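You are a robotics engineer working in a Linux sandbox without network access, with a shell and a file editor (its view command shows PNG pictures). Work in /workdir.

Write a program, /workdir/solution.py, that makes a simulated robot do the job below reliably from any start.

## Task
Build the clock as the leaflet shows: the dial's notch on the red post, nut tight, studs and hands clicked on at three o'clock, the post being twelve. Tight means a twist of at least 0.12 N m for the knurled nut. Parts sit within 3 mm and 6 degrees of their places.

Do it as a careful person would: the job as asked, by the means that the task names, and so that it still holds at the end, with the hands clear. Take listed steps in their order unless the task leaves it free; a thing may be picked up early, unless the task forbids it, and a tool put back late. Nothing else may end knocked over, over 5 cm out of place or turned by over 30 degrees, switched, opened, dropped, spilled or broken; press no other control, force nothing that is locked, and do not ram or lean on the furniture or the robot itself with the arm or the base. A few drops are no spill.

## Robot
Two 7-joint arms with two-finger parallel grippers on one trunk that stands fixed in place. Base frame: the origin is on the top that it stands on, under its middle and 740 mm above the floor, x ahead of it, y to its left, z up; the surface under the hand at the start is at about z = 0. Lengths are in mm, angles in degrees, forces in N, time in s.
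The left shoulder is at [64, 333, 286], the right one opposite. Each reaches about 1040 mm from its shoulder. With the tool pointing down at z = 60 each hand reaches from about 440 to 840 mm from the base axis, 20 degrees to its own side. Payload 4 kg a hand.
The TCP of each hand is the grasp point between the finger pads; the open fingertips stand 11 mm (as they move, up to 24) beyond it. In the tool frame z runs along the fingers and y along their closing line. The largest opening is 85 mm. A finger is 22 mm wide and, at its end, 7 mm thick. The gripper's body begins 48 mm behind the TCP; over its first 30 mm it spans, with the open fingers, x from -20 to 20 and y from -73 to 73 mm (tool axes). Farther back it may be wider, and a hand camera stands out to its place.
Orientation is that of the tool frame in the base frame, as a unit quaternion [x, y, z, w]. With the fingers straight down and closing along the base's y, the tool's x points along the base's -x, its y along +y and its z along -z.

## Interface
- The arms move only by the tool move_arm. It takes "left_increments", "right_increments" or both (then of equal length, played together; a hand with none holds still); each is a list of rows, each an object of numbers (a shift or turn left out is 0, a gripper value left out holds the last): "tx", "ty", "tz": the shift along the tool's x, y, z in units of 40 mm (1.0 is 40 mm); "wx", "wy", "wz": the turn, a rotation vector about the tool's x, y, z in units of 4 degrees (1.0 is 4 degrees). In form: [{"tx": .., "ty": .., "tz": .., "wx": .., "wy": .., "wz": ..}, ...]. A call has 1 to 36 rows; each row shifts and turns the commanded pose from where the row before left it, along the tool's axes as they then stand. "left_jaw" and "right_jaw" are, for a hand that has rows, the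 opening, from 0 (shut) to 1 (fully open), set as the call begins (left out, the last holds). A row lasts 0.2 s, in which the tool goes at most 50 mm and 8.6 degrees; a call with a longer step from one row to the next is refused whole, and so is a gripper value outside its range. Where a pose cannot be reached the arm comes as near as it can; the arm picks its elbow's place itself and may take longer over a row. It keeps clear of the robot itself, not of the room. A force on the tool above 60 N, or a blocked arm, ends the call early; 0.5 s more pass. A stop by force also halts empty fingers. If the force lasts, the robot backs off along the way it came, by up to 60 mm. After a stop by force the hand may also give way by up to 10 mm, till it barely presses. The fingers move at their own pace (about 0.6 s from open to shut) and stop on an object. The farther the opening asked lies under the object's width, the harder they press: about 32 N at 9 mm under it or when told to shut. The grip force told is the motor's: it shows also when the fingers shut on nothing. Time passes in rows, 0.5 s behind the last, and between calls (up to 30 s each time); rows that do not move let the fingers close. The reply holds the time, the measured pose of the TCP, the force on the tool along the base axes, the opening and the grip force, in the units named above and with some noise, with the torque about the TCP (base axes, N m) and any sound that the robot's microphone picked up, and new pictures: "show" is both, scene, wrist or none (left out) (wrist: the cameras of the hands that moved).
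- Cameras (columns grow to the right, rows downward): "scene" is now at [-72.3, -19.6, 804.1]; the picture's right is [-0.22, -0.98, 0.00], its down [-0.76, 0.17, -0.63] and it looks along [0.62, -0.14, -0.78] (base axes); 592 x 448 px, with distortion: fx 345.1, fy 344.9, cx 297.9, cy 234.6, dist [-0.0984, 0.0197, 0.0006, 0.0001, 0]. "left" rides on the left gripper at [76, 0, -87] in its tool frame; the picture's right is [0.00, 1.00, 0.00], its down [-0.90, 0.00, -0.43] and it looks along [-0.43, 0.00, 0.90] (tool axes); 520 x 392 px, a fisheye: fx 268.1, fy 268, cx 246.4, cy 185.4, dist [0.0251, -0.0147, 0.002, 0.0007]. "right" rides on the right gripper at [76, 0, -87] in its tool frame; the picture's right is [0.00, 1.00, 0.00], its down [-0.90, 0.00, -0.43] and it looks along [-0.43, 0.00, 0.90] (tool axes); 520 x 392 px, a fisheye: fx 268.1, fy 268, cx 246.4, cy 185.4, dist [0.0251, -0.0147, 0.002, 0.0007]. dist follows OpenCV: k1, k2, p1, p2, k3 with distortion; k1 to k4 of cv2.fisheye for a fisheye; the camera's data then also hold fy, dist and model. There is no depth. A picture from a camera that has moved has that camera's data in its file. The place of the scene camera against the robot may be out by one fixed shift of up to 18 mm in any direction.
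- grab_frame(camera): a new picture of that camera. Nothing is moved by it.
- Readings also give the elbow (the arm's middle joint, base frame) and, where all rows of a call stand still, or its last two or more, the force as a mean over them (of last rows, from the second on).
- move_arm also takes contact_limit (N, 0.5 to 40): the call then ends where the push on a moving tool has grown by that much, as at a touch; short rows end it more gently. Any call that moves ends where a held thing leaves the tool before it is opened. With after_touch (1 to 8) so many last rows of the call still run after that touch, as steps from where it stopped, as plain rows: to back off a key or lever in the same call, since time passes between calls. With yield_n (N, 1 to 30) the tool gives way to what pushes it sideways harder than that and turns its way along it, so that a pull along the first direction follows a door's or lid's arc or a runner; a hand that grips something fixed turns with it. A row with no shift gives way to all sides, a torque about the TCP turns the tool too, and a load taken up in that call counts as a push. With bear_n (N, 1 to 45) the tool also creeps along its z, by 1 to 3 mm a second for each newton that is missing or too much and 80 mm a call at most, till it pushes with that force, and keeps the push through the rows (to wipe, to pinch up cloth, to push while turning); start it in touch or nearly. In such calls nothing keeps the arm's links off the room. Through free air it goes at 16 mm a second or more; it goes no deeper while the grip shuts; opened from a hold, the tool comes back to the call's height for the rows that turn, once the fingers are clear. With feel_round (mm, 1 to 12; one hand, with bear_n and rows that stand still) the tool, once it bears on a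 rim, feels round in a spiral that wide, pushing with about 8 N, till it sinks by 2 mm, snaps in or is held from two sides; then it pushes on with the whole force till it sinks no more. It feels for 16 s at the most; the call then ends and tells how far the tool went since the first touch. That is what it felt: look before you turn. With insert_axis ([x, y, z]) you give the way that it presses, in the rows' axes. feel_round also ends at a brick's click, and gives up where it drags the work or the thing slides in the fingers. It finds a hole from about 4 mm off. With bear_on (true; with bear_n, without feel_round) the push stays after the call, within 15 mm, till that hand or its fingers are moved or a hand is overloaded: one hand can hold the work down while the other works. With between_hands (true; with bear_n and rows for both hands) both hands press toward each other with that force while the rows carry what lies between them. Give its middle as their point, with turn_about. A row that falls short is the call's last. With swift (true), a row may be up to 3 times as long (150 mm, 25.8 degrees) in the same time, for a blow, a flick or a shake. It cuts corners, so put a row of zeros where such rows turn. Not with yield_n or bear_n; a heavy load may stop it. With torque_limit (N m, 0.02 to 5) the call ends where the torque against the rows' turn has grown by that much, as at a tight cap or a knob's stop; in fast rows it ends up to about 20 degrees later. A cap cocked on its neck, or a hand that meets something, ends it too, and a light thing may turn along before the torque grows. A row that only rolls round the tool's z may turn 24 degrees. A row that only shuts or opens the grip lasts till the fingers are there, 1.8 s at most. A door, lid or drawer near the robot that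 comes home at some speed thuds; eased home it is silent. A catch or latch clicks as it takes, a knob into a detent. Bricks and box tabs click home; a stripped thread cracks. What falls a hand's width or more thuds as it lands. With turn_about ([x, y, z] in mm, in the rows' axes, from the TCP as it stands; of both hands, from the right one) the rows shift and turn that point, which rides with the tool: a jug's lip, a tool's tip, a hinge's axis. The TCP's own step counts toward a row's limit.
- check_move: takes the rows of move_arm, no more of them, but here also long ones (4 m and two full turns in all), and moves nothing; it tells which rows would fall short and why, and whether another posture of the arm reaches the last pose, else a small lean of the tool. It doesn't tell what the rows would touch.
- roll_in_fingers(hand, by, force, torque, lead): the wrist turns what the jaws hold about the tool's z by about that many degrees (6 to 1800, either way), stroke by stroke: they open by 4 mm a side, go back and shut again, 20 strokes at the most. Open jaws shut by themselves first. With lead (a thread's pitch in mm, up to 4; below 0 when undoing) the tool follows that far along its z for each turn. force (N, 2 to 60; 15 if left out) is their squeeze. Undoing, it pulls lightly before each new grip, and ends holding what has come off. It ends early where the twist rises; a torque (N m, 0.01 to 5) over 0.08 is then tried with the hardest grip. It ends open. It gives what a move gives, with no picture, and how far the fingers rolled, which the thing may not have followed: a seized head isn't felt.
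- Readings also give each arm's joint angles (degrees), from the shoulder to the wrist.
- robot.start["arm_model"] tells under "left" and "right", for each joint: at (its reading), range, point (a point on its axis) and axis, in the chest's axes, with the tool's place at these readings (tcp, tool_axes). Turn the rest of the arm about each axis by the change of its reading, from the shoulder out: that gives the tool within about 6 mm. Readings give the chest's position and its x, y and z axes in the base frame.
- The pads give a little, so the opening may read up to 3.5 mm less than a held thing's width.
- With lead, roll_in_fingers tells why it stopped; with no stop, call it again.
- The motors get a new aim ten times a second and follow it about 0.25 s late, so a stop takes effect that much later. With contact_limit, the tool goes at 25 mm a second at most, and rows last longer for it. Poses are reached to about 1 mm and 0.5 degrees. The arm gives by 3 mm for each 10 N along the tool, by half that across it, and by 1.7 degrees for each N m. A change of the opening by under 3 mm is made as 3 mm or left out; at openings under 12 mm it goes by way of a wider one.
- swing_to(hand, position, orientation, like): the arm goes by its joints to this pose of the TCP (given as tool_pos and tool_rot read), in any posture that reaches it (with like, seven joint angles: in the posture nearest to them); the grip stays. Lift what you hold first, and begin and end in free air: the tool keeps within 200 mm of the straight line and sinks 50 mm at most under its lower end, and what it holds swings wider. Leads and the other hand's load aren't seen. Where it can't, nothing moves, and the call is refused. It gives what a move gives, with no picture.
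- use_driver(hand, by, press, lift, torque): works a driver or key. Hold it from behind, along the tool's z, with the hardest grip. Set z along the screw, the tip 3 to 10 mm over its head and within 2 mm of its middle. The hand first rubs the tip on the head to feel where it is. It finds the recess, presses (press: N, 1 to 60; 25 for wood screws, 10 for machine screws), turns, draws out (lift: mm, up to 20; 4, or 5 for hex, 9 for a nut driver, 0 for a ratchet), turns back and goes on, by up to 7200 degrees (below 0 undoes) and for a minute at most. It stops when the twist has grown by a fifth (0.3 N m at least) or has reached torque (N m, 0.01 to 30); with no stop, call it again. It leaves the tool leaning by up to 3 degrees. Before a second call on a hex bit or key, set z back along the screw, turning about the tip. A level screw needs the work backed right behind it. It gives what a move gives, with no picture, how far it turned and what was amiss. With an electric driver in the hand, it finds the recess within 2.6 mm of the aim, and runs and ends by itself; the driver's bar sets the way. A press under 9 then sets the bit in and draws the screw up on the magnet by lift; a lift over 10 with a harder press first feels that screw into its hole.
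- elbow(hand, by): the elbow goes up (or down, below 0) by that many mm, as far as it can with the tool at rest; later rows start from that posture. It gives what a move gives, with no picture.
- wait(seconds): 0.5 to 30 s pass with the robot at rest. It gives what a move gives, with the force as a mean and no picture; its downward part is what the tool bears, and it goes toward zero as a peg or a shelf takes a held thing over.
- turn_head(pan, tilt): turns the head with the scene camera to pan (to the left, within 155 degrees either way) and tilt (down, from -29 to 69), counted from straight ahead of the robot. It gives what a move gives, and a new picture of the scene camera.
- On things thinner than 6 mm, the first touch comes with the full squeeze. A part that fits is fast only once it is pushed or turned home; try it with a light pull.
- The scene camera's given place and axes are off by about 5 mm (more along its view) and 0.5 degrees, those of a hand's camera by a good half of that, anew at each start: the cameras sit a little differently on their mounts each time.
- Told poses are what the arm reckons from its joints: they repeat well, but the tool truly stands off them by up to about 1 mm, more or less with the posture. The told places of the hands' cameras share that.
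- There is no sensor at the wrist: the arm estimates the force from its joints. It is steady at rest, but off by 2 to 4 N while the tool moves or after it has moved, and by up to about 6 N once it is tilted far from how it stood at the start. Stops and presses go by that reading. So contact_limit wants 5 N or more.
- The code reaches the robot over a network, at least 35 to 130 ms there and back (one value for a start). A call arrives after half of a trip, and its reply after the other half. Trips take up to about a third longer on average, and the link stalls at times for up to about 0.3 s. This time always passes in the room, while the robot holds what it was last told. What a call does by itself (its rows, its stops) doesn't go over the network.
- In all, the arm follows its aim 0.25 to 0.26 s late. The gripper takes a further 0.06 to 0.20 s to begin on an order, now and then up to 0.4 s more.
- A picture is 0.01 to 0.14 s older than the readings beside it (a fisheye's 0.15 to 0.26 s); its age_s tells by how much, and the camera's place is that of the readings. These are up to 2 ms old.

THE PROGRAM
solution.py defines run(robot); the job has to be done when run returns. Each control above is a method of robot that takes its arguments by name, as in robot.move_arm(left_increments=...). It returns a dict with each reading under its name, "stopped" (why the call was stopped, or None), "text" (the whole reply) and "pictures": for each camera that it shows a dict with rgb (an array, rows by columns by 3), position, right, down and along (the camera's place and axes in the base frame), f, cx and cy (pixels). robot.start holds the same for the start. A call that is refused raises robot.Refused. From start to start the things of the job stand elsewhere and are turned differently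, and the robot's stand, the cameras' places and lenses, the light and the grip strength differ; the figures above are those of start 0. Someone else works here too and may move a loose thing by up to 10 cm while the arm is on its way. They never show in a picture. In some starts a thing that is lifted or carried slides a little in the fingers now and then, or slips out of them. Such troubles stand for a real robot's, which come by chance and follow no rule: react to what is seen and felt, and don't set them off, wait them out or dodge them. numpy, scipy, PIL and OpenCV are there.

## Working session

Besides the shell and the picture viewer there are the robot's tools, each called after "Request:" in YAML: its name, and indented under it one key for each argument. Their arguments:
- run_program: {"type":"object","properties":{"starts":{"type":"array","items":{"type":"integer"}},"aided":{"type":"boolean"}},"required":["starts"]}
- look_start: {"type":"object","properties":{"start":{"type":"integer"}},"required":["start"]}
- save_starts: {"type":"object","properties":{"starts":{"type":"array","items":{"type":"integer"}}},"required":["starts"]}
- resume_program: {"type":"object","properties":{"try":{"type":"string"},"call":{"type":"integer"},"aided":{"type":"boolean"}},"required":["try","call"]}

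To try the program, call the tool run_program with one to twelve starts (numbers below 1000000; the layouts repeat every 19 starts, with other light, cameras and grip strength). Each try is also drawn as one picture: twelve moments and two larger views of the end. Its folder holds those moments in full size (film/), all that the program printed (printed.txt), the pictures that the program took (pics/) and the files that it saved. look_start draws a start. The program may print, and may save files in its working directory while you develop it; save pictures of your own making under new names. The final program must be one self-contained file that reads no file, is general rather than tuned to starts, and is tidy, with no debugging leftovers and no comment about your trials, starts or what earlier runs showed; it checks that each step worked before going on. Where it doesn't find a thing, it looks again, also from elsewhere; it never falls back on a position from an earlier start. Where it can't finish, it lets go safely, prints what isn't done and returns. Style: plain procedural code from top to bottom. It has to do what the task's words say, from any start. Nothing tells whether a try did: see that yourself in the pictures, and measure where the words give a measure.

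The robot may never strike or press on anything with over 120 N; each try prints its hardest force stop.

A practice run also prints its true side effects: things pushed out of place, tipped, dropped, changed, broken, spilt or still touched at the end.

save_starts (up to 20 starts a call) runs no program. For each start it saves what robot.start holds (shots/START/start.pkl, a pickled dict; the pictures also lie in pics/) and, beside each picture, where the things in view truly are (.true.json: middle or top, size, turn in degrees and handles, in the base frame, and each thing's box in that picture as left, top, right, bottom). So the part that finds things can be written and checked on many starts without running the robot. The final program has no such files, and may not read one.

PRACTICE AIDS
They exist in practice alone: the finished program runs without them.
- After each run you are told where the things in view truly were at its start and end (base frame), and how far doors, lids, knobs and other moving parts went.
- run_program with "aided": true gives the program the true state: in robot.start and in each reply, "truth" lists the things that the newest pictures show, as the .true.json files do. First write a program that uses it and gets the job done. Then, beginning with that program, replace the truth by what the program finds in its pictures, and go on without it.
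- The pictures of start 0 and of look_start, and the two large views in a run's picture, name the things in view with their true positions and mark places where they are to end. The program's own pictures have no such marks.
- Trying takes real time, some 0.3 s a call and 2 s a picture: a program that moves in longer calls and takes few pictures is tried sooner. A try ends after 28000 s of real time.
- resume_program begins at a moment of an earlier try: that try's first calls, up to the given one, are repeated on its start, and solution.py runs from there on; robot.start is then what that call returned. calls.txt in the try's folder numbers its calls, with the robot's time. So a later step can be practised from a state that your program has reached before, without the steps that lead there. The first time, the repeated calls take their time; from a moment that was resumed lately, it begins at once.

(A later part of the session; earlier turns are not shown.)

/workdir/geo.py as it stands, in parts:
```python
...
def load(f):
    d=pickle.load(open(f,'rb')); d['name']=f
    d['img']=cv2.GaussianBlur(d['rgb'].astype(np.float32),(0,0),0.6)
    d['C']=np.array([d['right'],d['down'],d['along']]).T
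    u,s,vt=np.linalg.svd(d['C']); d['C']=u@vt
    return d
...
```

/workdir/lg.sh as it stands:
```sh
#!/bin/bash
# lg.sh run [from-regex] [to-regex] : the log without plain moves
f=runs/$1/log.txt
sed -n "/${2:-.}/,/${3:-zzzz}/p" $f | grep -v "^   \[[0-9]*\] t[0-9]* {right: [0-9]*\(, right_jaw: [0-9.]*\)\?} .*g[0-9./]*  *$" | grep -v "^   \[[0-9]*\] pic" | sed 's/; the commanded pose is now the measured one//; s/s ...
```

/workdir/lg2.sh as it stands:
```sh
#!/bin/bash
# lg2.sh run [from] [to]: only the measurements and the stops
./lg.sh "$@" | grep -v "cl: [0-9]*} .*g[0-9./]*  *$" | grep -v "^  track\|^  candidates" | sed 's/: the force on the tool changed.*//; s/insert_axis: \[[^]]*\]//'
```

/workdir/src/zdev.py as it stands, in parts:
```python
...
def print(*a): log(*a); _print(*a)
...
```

```bash
cd /workdir && ls shots | sort -n | tr '\n' ' '; python -c "
import pickle,glob
for s in sorted(int(x.split('/')[1]) for x in glob.glob('shots/*/start.pkl')):
    d=pickle.load(open(f'shots/{s}/start.pkl','rb'))
    print(s,d['right_tool_pos'],d['right_joint angles'],d['left_tool_pos'])
"; head -20 runs/023_start49/log.txt | cut -c1-200; grep -m3 -o "right_joint angles[^]]*]" runs/023_start49/texts.txt runs/023_start53/texts.txt runs/023_start54/texts.txt; ./lg2.sh 023_start51 "mark hour" | head -70
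```

```text
0 1 2 4 5 6 7 8 9 10 11 12 13 14 15 16 17 18 0 [472.4, -585.8, 249.9] [-16.0, 27.4, 25.1, 83.3, -11.9, 71.9, -137.6] [374.0, -41.3, 352.6]
1 [460.9, -424.7, 253.1] [30.7, 25.5, 64.0, 97.9, -24.1, 71.8, -141.1] [459.7, -9.9, 360.8]
2 [427.3, -555.2, 264.2] [-10.3, 20.0, 29.7, 92.3, -10.4, 70.5, -138.0] [371.9, -53.3, 264.9]
4 [435.4, -501.8, 324.0] [8.2, 16.6, 44.7, 87.9, -11.8, 80.2, -142.7] [453.3, -75.9, 329.5]
5 [380.9, -477.5, 321.5] [-0.4, 6.3, 27.8, 97.7, -3.0, 76.7, -151.3] [368.8, -74.3, 360.6]
6 [430.4, -434.1, 254.0] [30.8, 20.4, 63.0, 102.6, -19.5, 69.0, -142.1] [537.0, -80.7, 328.2]
7 [443.7, -496.8, 283.7] [10.1, 19.6, 46.7, 92.6, -14.7, 74.1, -141.1] [458.7, -30.9, 359.1]
8 [476.1, -582.4, 255.1] [-15.1, 27.5, 25.9, 82.3, -12.2, 73.0, -138.0] [459.7, -8.2, 359.4]
9 [480.0, -579.3, 264.4] [-13.6, 27.5, 27.5, 80.8, -12.8, 74.8, -138.1] [373.0, -49.4, 268.3]
10 [483.6, -490.1, 311.7] [10.3, 23.8, 47.8, 82.3, -17.7, 81.5, -142.5] [459.5, 20.1, 360.0]
11 [434.1, -452.4, 300.5] [29.1, 19.0, 64.4, 95.0, -17.6, 77.1, -141.9] [539.3, -66.5, 327.7]
12 [349.6, -510.7, 360.7] [-9.3, 3.5, 24.8, 93.2, -1.5, 83.5, -145.8] [540.7, -58.4, 330.9]
13 [403.5, -480.3, 322.2] [15.6, 11.0, 48.3, 94.8, -8.4, 77.9, -146.0] [452.2, -83.7, 263.5]
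14 [464.7, -483.8, 355.7] [17.3, 22.0, 58.3, 79.3, -18.6, 88.8, -140.6] [451.3, -87.3, 297.6]
15 [393.7, -546.2, 360.6] [-9.8, 12.0, 29.9, 84.3, -6.0, 85.3, -140.3] [453.1, -77.0, 351.6]
16 [431.9, -606.7, 287.9] [-24.6, 22.4, 18.3, 82.6, -7.0, 76.1, -136.6] [373.8, -41.9, 269.8]
17 [427.0, -632.1, 316.5] [-26.1, 23.4, 21.2, 76.2, -8.4, 82.0, -133.1] [459.0, -28.7, 360.8]
18 [436.4, -422.8, 345.4] [40.7, 21.1, 78.2, 89.1, -20.6, 86.7, -142.1] [460.1, -6.2, 360.1]
   [1] t1 {right: 3} p[322.2, -436.9, 369.8] e[-0.3  0.1 -0.2] F[-0.9, -1.2, 0.2] g85.2/0.0  
   [2] t3 {left: 6} p[330.3, 220.4, 380.4] e[0.3 0.4 0.4] F[-0.3, -0.4, 0.0] g85.2/0.0  
   [3] pic 1 scene ['find_board', 'survey']
board [ 670. -385.    6.  134.] 0.16050615906715393
   [4] t7 {right: 10, right_jaw: 1.0} p[600.3, -313.4, 310.3] e[-0.2 -0.3  0.3] F[-1.1, -0.8, 1.0] g85.2/0.1  
   [5] pic 2 right ['find_jig', 'survey']
   [6] t9 {right: 7} p[659.5, -413.5, 150.3] e[-0.2 -0.3  0.3] F[0.6, -1.6, 0.9] g85.2/0.1  
   [7] pic 3 right ['find_jig', 'survey']
   [8] t13 {right: 15} p[657.4, -401.5, 109.8] e[ 0.3  0.3 -0.2] F[0.2, -0.6, 0.9] g85.2/0.0  
   [9] pic 4 right ['find_jig', 'survey']
   [10] t17 {right: 16} p[653.5, -418.9, 99.8] e[-0.4 -0.2 -0.2] F[0.4, -0.5, 1.7] g85.2/0.1  
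   [11] pic 5 right ['find_jig', 'survey']
   [12] t20 {right: 15} p[665.5, -410.2, 130.2] e[0.1 0.2 0.2] F[-0.4, -1.4, 0.3] g85.2/0.1  
   [13] pic 6 right ['find_jig', 'survey']
jig [ 670.21 -409.63    0.     44.26] [ 0.22  2.13  1.12 -0.19  0.02 -0.01] 0.9981617647058824
   [14] t24 {right: 14, right_jaw: 1.0} p[514.1, -188.3, 189.4] e[-0.2 -0.5 -0.6] F[-1.3, -1.1, 0.8] g85.2/0.1  
   [15] pic 7 right ['look_out', 'measure_board']
rack [ 513.03 -192.8    18.    134.3 ] 1.0
== mark survey call 15
   [16] t25 {right: 3, right_jaw: 1.0} p[529.0, -198.1, 189.9] e[-0.2 -0.1 -0.1] F[0.0, -1.5, 0.8] g85.2/0.1  
runs/023_start49/texts.txt:right_joint angles: [-129.8, -32.0, -62.0, 97.6, -28.1, 97.6, -112.2]
runs/023_start49/texts.txt:right_joint angles: [-130.0, -31.8, -62.1, 97.4, -28.0, 97.8, -112.2]
runs/023_start49/texts.txt:right_joint angles: [-150.4, -48.9, -100.6, 59.8, -49.4, 102.2, -105.4]
runs/023_start53/texts.txt:right_joint angles: [-69.7, -33.3, -31.9, 110.4, -17.1, 98.2, -140.3]
runs/023_start53/texts.txt:right_joint angles: [-69.8, -33.1, -32.1, 110.4, -17.1, 98.2, -140.3]
runs/023_start53/texts.txt:right_joint angles: [-69.8, -33.2, -32.1, 110.4, -17.1, 98.2, -140.3]
runs/023_start54/texts.txt:right_joint angles: [-10.9, 11.1, 27.8, 83.4, -5.2, 86.7, -141.5]
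runs/023_start54/texts.txt:right_joint angles: [-10.9, 11.2, 27.8, 83.4, -5.2, 86.7, -141.5]
runs/023_start54/texts.txt:right_joint angles: [1.7, 30.8, 14.2, 64.8, -7.4, 85.1, -124.8]
== mark hour_hand call 329
  found minute hand [ 413.91 -293.84   17.4   135.12] 0.9035087719298246
  grasp {'lean': 0, 'yaw': 0.0, 'offset': [0.0, 0.0, 25.5], 'tips': 1.2, 'entry': [-0.0, 0.0, 0.0], 'room': 50.0, 'opening': 22} -224.8786608943019
  last look [ 0.05 -0.35  0.   -0.07] 0.8245614035087719
   [342] t623 {right: 4} p[413.8, -294.0, 74.0] e[0.1 0.3 0.6] F[0.1, 0.0, -0.9] g1.5/0.1 STOP4: the held thing left the tool 
  found minute hand [ 415.   -293.98   18.36  141.76] 0.8596491228070176
  grasp {'lean': 0, 'yaw': 0.0, 'offset': [0.0, 0.0, 25.5], 'tips': 1.2, 'entry': [-0.0, 0.0, 0.0], 'room': 50.0, 'opening': 22} -218.23511194608065
  last look [-1.28  0.62  0.    0.03] 0.7719298245614035
  in hand minute hand [2.51 0.51] 0.425531914893617 true 22.936160918131744
  lowered to [-0.07  0.21  2.6 ]
  pushed to [ 0.93  0.71 -2.2 ] [-0.5  0.2 13. ] False
  height minute hand [ 0.15 -0.2  -2.66 -4.26] 0.4107142857142857
  found minute hand [ 613.63 -363.03   67.45  223.48] 0.40350877192982454
  found hour hand [ 519.02 -358.22   16.32  299.48] 0.07777777777777778
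  found hour hand [ 661.09 -286.98    1.33  146.33] 0.2222222222222222
  found minute hand [ 539.26 -495.9    -4.19  316.09] 0.1415929203539823
Stopped: the minute hand is nowhere in sight ['movement', 'rubber washer', 'dial', 'brass washer', 'nut', 'studs', 'hour hand']
```

```bash
cd /workdir && grep -h "^board\|^jig \|^rack" runs/02[13]_*/log.txt | sort | cut -c1-140; grep -h "in hand" runs/02[13]_*/log.txt | awk '{k=$3; if ($4=="washer"||$4=="hand") k=$3" "$4; print}' | sort | cut -c1-100 | head -120
```

```text
board [ 607. -301.    6.  134.] 0.3081738352775574
board [ 614. -315.    6.  134.] 0.3044247627258301
board [ 621. -329.    6.  134.] 0.30393436551094055
board [ 621. -350.    6.  134.] 0.2982446551322937
board [ 621. -364.    6.  136.] 0.28921574354171753
board [ 628. -350.    6.  136.] 0.16217723488807678
board [ 628. -357.    6.  136.] 0.14657481014728546
board [ 649. -357.    6.  136.] 0.2882441282272339
board [ 649. -441.    6.  136.] 0.306986927986145
board [ 656. -406.    6.  134.] 0.31133556365966797
board [ 656. -455.    6.  134.] 0.2842733860015869
board [ 663. -462.    6.  136.] 0.28314048051834106
board [ 670. -378.    6.  136.] 0.29090285301208496
board [ 670. -385.    6.  134.] 0.16050615906715393
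board [ 698. -427.    6.  134.] 0.3025888502597809
board [ 705. -413.    6.  134.] 0.29118841886520386
board [ 705. -413.    6.  134.] 0.30418896675109863
board [ 705. -413.    6.  136.] 0.2837965786457062
board [ 719. -434.    6.  134.] 0.3159879744052887
jig [ 553.43 -381.15    0.     43.72] [ 0.36 -0.55 -1.97 -0.    0.06  0.03] 0.9830188679245283
jig [ 587.89 -325.07    0.     44.28] [ 2.17  0.58  5.03 -0.07 -0.01 -0.11] 1.0
jig [ 595.28 -335.38    0.     44.23] [ 0.8   1.12  4.29 -0.07 -0.04 -0.08] 1.0
jig [ 609.4  -350.69    0.     45.16] [ 0.05  0.56 -0.84 -0.41 -0.11 -0.06] 0.9925925925925926
jig [ 613.78 -362.61    0.     45.03] [-0.02 -0.38  1.64 -0.22  0.33  0.12] 1.0
jig [ 617.59 -417.78    0.     40.19] [ 0.75 -1.53 -1.01 -0.08  0.1   0.07] 0.9981024667931688
jig [ 621.2  -338.37    0.     47.19] [ 1.99  2.62 -5.96 -0.37 -0.22 -0.03] 1.0
jig [ 643.25 -380.38    0.     45.36] [ 1.93 -1.3  -0.13 -0.07  0.21  0.16] 0.9981203007518797
jig [ 648.18 -468.5     0.     45.05] [ 0.78 -0.91 -1.9  -0.17 -0.13 -0.13] 1.0
jig [ 648.29 -468.65    0.     45.09] [-0.28  4.42 -0.05 -0.32 -0.07 -0.06] 0.9981617647058824
jig [ 648.37 -431.31    0.     50.97] [-1.77  2.    2.47  0.19  0.1   0.06] 0.9944237918215614
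jig [ 648.41 -467.95    0.     44.93] [-1.85  4.15  0.15 -0.27 -0.13 -0.01] 1.0
jig [ 670.21 -409.63    0.     44.26] [ 0.22  2.13  1.12 -0.19  0.02 -0.01] 0.9981617647058824
jig [ 684.65 -432.21    0.     45.04] [-0.6   1.94  3.27 -0.44 -0.2  -0.17] 0.9981617647058824
jig [ 685.   -433.09    0.     45.14] [ 0.65  1.27 -3.11 -0.09 -0.04  0.  ] 0.9888268156424581
jig [ 710.68 -451.69    0.     44.18] [-0.5  -0.66  1.93 -0.25  0.29  0.15] 1.0
jig [ 715.61 -328.19    0.     38.65] [ 1.86  1.86 -1.41 -0.12 -0.23 -0.13] 0.9889705882352942
jig [ 722.53 -398.5     0.     44.21] [ 0.96 -0.45  3.3  -0.14  0.21  0.05] 1.0
rack [ 431.07 -106.97   18.    134.3 ] 1.0
rack [ 437.86 -117.34   18.    134.3 ] 1.0
rack [ 449.86 -135.38   18.    135.2 ] 1.0
rack [ 453.38 -146.75   18.    135.19] 1.0
rack [ 454.12 -146.17   18.    134.9 ] 1.0
rack [ 454.58 -146.51   18.    135.15] 1.0
rack [ 482.82 -165.62   18.    135.36] 1.0
rack [ 487.59 -183.48   18.    135.09] 1.0
rack [ 488.67 -252.86   18.    135.13] 1.0
rack [ 489.11 -253.28   18.    135.19] 1.0
rack [ 489.51 -252.18   18.    134.97] 1.0
rack [ 489.91 -183.5    18.    134.87] 1.0
rack [ 513.03 -192.8    18.    134.3 ] 1.0
rack [ 524.92 -216.67   18.    135.17] 1.0
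rack [ 525.   -216.35   18.    135.07] 1.0
rack [ 526.01 -217.12   18.    135.25] 1.0
rack [ 526.05 -217.77   18.    134.99] 1.0
rack [ 554.92 -233.83   18.    134.37] 1.0
  in hand [ 0.02  2.11 -0.  ] 0.0 0.5 true [-1.23  0.11 -1.8 ]
  in hand [ 0.14  1.15 -0.  ] 0.0 1.0 true [ 0.82 -1.21 -2.5 ]
  in hand [ 0.17 -0.02 -0.  ] -4.529165322192654 0.26666666666666666 true [ 0.35  0.99 33.5 ]
  in hand [ 0.19  1.17 -0.  ] 0.0 1.0 true [ 0.98 -0.23 -1.4 ]
  in hand [ 0.22 -0.01  0.  ] -1.9310778708011256 0.26666666666666666 true [-13.55   1.28  -3.94]
  in hand [ 0.31 -1.48  0.  ] 0.0 0.625 true [ 2.29  0.45 -1.74]
  in hand [ 0.55  0.62 -0.  ] 0.0 1.0 true [ 0.59 -0.06 -0.5 ]
  in hand [ 0.57 -1.26  0.  ] 0.0 1.0 true [ 2.09  0.41 -2.  ]
  in hand [ 0.58  2.14 -0.01] 0.0 0.75 true [-0.75 -0.07 -1.4 ]
  in hand [ 0.76 -1.63 -0.  ] 0.0 0.625 true [ 0.5  -0.02 -1.2 ]
  in hand [ 0.88 -0.7   0.  ] 0.0 0.6666666666666666 true [ 0.43  0.3  -5.  ]
  in hand [ 0.9   1.36 -0.  ] 0.0 0.375 true [ 1.75 -1.63 -1.5 ]
  in hand [ 1.04 -0.29  0.  ] 0.0 0.5555555555555556 true [-0.35  0.72 -2.3 ]
  in hand [ 1.06  0.81 -0.01] 0.0 0.5 true [ 1.    0.36 -0.39]
  in hand [ 1.07 -0.81  0.  ] 0.0 0.75 true [ 1.73 -0.51 -2.1 ]
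  in hand [ 1.16  1.25 -0.  ] 0.0 0.625 true [ 0.29  0.57 -2.02]
  in hand [ 1.23 -1.83 -0.  ] 0.0 0.5 true [ 1.06 -0.15 -3.4 ]
  in hand [ 1.29 -1.57 -0.  ] 0.0 0.5 true [ 1.8  -0.93 -3.2 ]
  in hand [ 1.46 -0.72 -0.  ] 0.0 0.5 true [ 0.67 -0.23 -2.4 ]
  in hand [ 1.51 -0.47 -0.01] -0.3206748051931072 0.8823529411764706 true [  1.18   0.   -21.61]
  in hand [ 1.91 -0.34  0.  ] -0.012983889121869652 0.8823529411764706 true [  0.52   0.95 -23.1 ]
  in hand [ 2.78  0.24 -0.01] 0.0 0.4 true [ 0.28 -0.16 -1.3 ]
  in hand [ 4.79  0.54 -0.02] -4.995893818220907 0.2807017543859649 true [-0.4  -0.28 32.6 ]
  in hand [-0.02 -1.86 -0.23] 0.0 0.625 true [ 1.84  0.25 -0.85]
  in hand [-0.03  2.46 -0.46] 0.0 0.8888888888888888 true [ 1.58  0.65 -1.18]
  in hand [-0.05  1.29 -0.  ] 0.0 0.7142857142857143 true [ 0.43  0.08 -1.55]
  in hand [-0.05 -1.9  -0.79] 0.0 0.625 true [ 2.54  0.63 -1.2 ]
  in hand [-0.06  2.54 -0.87] 0.0 0.875 true [ 0.52  0.43 -0.88]
  in hand [-0.08  2.46 -1.24] 0.0 0.9 true [-0.09  0.41 -0.84]
  in hand [-0.18 -0.01 -0.  ] -4.063926109274661 0.26666666666666666 true [-3.12 -2.13 33.39]
  in hand [-0.2   1.57 -0.01] 0.0 0.5 true [-1.23  0.35 -1.  ]
  in hand [-0.25 -0.01  0.  ] -2.1426203391417573 0.21052631578947367 true [ 1.81 -0.62 34.6 ]
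  in hand [-0.29  1.37 -0.03] 0.0 0.4444444444444444 true [ 0.25 -0.17 -1.28]
  in hand [-0.34  2.08  0.  ] 0.0 0.4444444444444444 true [ 0.07 -1.07 -3.8 ]
  in hand [-0.39  0.03  0.  ] -2.938974216833742 0.07017543859649122 true [ 1.63 -2.46 33.79]
  in hand [-0.51  0.04 -0.  ] 0.0 0.6 true [-1.41 -1.09 -1.29]
  in hand [-0.67  0.56  0.  ] -0.0777095267164043 1.0 true [ -0.04  -0.29 -24.2 ]
  in hand [-0.72  0.54  0.  ] 0.0 0.5454545454545454 true [ 2.37 -0.79 -5.01]
  in hand [-0.72  1.07 -0.  ] 0.0 0.6 true [-0.55  0.04 -0.4 ]
  in hand [-0.85 -0.36  0.  ] 0.2801325113884445 1.0 true [  2.18   0.13 -25.21]
  in hand [-0.92 -0.48 -0.  ] 4.0155298532713175 0.14035087719298245 true [ 0.97 -1.33 33.4 ]
  in hand [-1.1   1.39 -0.  ] 0.0 0.8 true [-0.61 -1.33 -1.37]
  in hand [-1.11  0.99  0.  ] 0.0 0.625 true [-0.57  0.25 -2.  ]
  in hand [-1.12 -0.73 -0.01] 0.0 0.4 true [ 1.15 -0.19 -0.65]
  in hand [-1.21  2.03  0.  ] 0.0 0.7272727272727273 true [ 0.65 -1.13 -1.7 ]
  in hand [-1.21 -0.3  -0.  ] 0.0 0.5 true [ 0.23 -0.49 -0.7 ]
  in hand [-1.3   0.32  0.  ] 0.0 0.4 true [-0.86 -0.54 -0.99]
  in hand [-1.31  1.53  0.  ] 0.0 0.875 true [-0.84 -1.06 -1.74]
  in hand [-2.22  0.18 -0.01] 0.0 0.5 true [ 1.25 -1.25 -1.45]
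  in hand [-2.41 -0.07  0.  ] 0.06162824946088108 0.9333333333333333 true [ -1.06  -0.21 -24.4 ]
  in hand [0.11 0.14 0.01] 0.0 0.5714285714285714 true [ 3.34  0.38 -2.64]
  in hand [0.12 0.   0.  ] -5.722463669404675 0.35555555555555557 true [ 1.02 -1.14 33.2 ]
  in hand [0.41 2.05 0.01] 0.0 0.625 true [ 0.34 -0.25 -1.4 ]
  in hand [0.99 1.01 0.01] 0.0 0.375 true [ 0.69 -0.3  -2.3 ]
  in hand [1.54 0.3  0.  ] 0.1257589779584407 0.8823529411764706 true [  0.68  -0.3  -22.9 ]
  in hand [3.4  0.15 0.02] -0.5341494683843564 0.4444444444444444 true [-2.24 -0.52 32.89]
  in hand [5.32 0.26 0.  ] 5.162865157808795 0.21052631578947367 true [-3.35 -0.02 32.7 ]
  in hand brass washer [-0.28  0.  ] 0.35714285714285715 true -1.3158460224032464
  in hand brass washer [-1.69  0.  ] 0.5 true -0.3492383820768389
  in hand brass washer [-2.09  0.  ] 0.35714285714285715 true -0.17706416657128027
  in hand brass washer [-2.64  0.  ] 0.5714285714285714 true -1.4938749765478543
  in hand brass washer [0.04 0.  ] 0.42857142857142855 true 0.17166646178886136
  in hand brass washer [0.09 0.  ] 0.5 true 0.2068060915373966
  in hand brass washer [1.57 0.  ] 0.42857142857142855 true 0.0004571662309074818
  in hand brass washer [1.91 0.  ] 0.35714285714285715 true 0.617347279109495
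  in hand hour hand [ 0.07 -0.49] 0.8 true 13.730305192128672
  in hand hour hand [ 0.4  -0.76] 0.7428571428571429 true 13.860638472607954
  in hand hour hand [ 2.37 -0.45] 0.5142857142857142 true 15.886552675524262
  in hand hour hand [-0.03  0.96] 0.6 true 13.563542229405938
  in hand hour hand [-0.18  0.13] 0.7428571428571429 true 14.290347189858947
  in hand hour hand [-0.3  -0.13] 0.7428571428571429 true 14.520899057386583
  in hand hour hand [-0.54 -0.67] 0.7428571428571429 true 14.393032924617582
  in hand hour hand [-0.61 -0.49] 0.7142857142857143 true 13.83287082096406
  in hand hour hand [-0.76 -0.35] 0.5714285714285714 true 14.244117154741339
  in hand hour hand [0.24 0.19] 0.7428571428571429 true 14.642558392924336
  in hand hour hand [0.38 0.43] 0.6 true 13.998909354847493
  in hand minute hand [ 0.57 -1.19] 0.6808510638297872 true 23.772779084867548
  in hand minute hand [ 1.03 -0.07] 0.723404255319149 true 24.00938220635928
  in hand minute hand [ 1.23 -1.02] 0.5106382978723404 true 24.962630976706002
  in hand minute hand [-0.51  0.97] 0.6382978723404256 true 24.287177442596533
  in hand minute hand [-1.2  0.7] 0.40425531914893614 true 23.080620305355943
  in hand minute hand [0.15 1.36] 0.7659574468085106 true 24.819797107328675
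  in hand minute hand [0.52 0.51] 0.6808510638297872 true 24.933009540074064
  in hand minute hand [2.51 0.51] 0.425531914893617 true 22.936160918131744
  in hand movement [-0.11  0.  ] 0.7647058823529411 true -0.3524266166589238
  in hand movement [-0.19  0.  ] 0.8235294117647058 true -1.0563000891500143
  in hand movement [-0.54  0.  ] 0.7647058823529411 true -1.3490945470268365
  in hand movement [-0.89  0.  ] 0.8823529411764706 true -0.7498959770710962
  in hand movement [-1.55  0.  ] 0.8235294117647058 true -1.6835562254871812
  in hand movement [-1.55  0.  ] 0.8823529411764706 true -1.394102239916328
  in hand movement [0. 0.] 0.8823529411764706 true -0.6697754986365454
  in hand movement [0.56 0.  ] 0.8125 true -0.6286518660954865
  in hand movement [0.65 0.  ] 0.7647058823529411 true -0.11784257240970461
  in hand movement [1.43 0.  ] 0.9375 true 0.11748038288130928
  in hand movement [1.47 0.  ] 0.9333333333333333 true 0.4356102879440839
  in hand movement [1.71 0.  ] 0.9333333333333333 true 0.8879471109185515
  in hand nut [-0.1  0. ] 0.2857142857142857 true -0.5653799390254158
  in hand nut [-0.75  0.  ] 0.35714285714285715 true -0.45286480566262094
  in hand nut [-0.89  0.  ] 0.35714285714285715 true -0.9870785988630443
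  in hand nut [-1.11  0.  ] 0.42857142857142855 true -0.09812023927371744
  in hand nut [-1.32  0.  ] 0.5 true 0.21783591323033558
  in hand nut [-1.39  0.  ] 0.42857142857142855 true -1.4015419323853668
  in hand nut [-2.61  0.  ] 0.5714285714285714 true -1.5315756711770796
  in hand nut [0.29 0.  ] 0.42857142857142855 true -0.2361153698070636
  in hand rubber washer [-0.08  0.  ] 0.5714285714285714 true 0.6965511211192399
  in hand rubber washer [-0.29  0.  ] 0.42857142857142855 true 0.01582950295319485
  in hand rubber washer [-0.37  0.  ] 0.5 true 0.2617691564085364
  in hand rubber washer [-1.28  0.  ] 0.42857142857142855 true -1.0251864642366737
  in hand rubber washer [-1.74  0.  ] 0.35714285714285715 true 0.28324432191742505
  in hand rubber washer [-1.76  0.  ] 0.42857142857142855 true -0.09438484689521974
  in hand rubber washer [-1.9  0. ] 0.35714285714285715 true 0.03244686977136398
  in hand rubber washer [-2.69  0.  ] 0.35714285714285715 true 0.08929014924501082
  in hand rubber washer [-3.19  0.  ] 0.35714285714285715 true -0.5378751020944393
  in hand rubber washer [-3.52  0.  ] 0.2857142857142857 true 0.04823282340444477
  in hand rubber washer [0.02 0.  ] 0.35714285714285715 true -0.40423308532041
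  in hand rubber washer [1.85 0.  ] 0.5714285714285714 true 1.1689135036747986
  in hand stud [-0.06  0.  ] 0.9285714285714286 true -0.11748021404292976
  in hand stud [-0.08  0.  ] 1.0 true 0.07820303285479206
  in hand stud [-0.13  0.  ] 0.35714285714285715 true -1.4078180530880493
  in hand stud [-0.18  0.  ] 0.42857142857142855 true 0.1061864655840008
```

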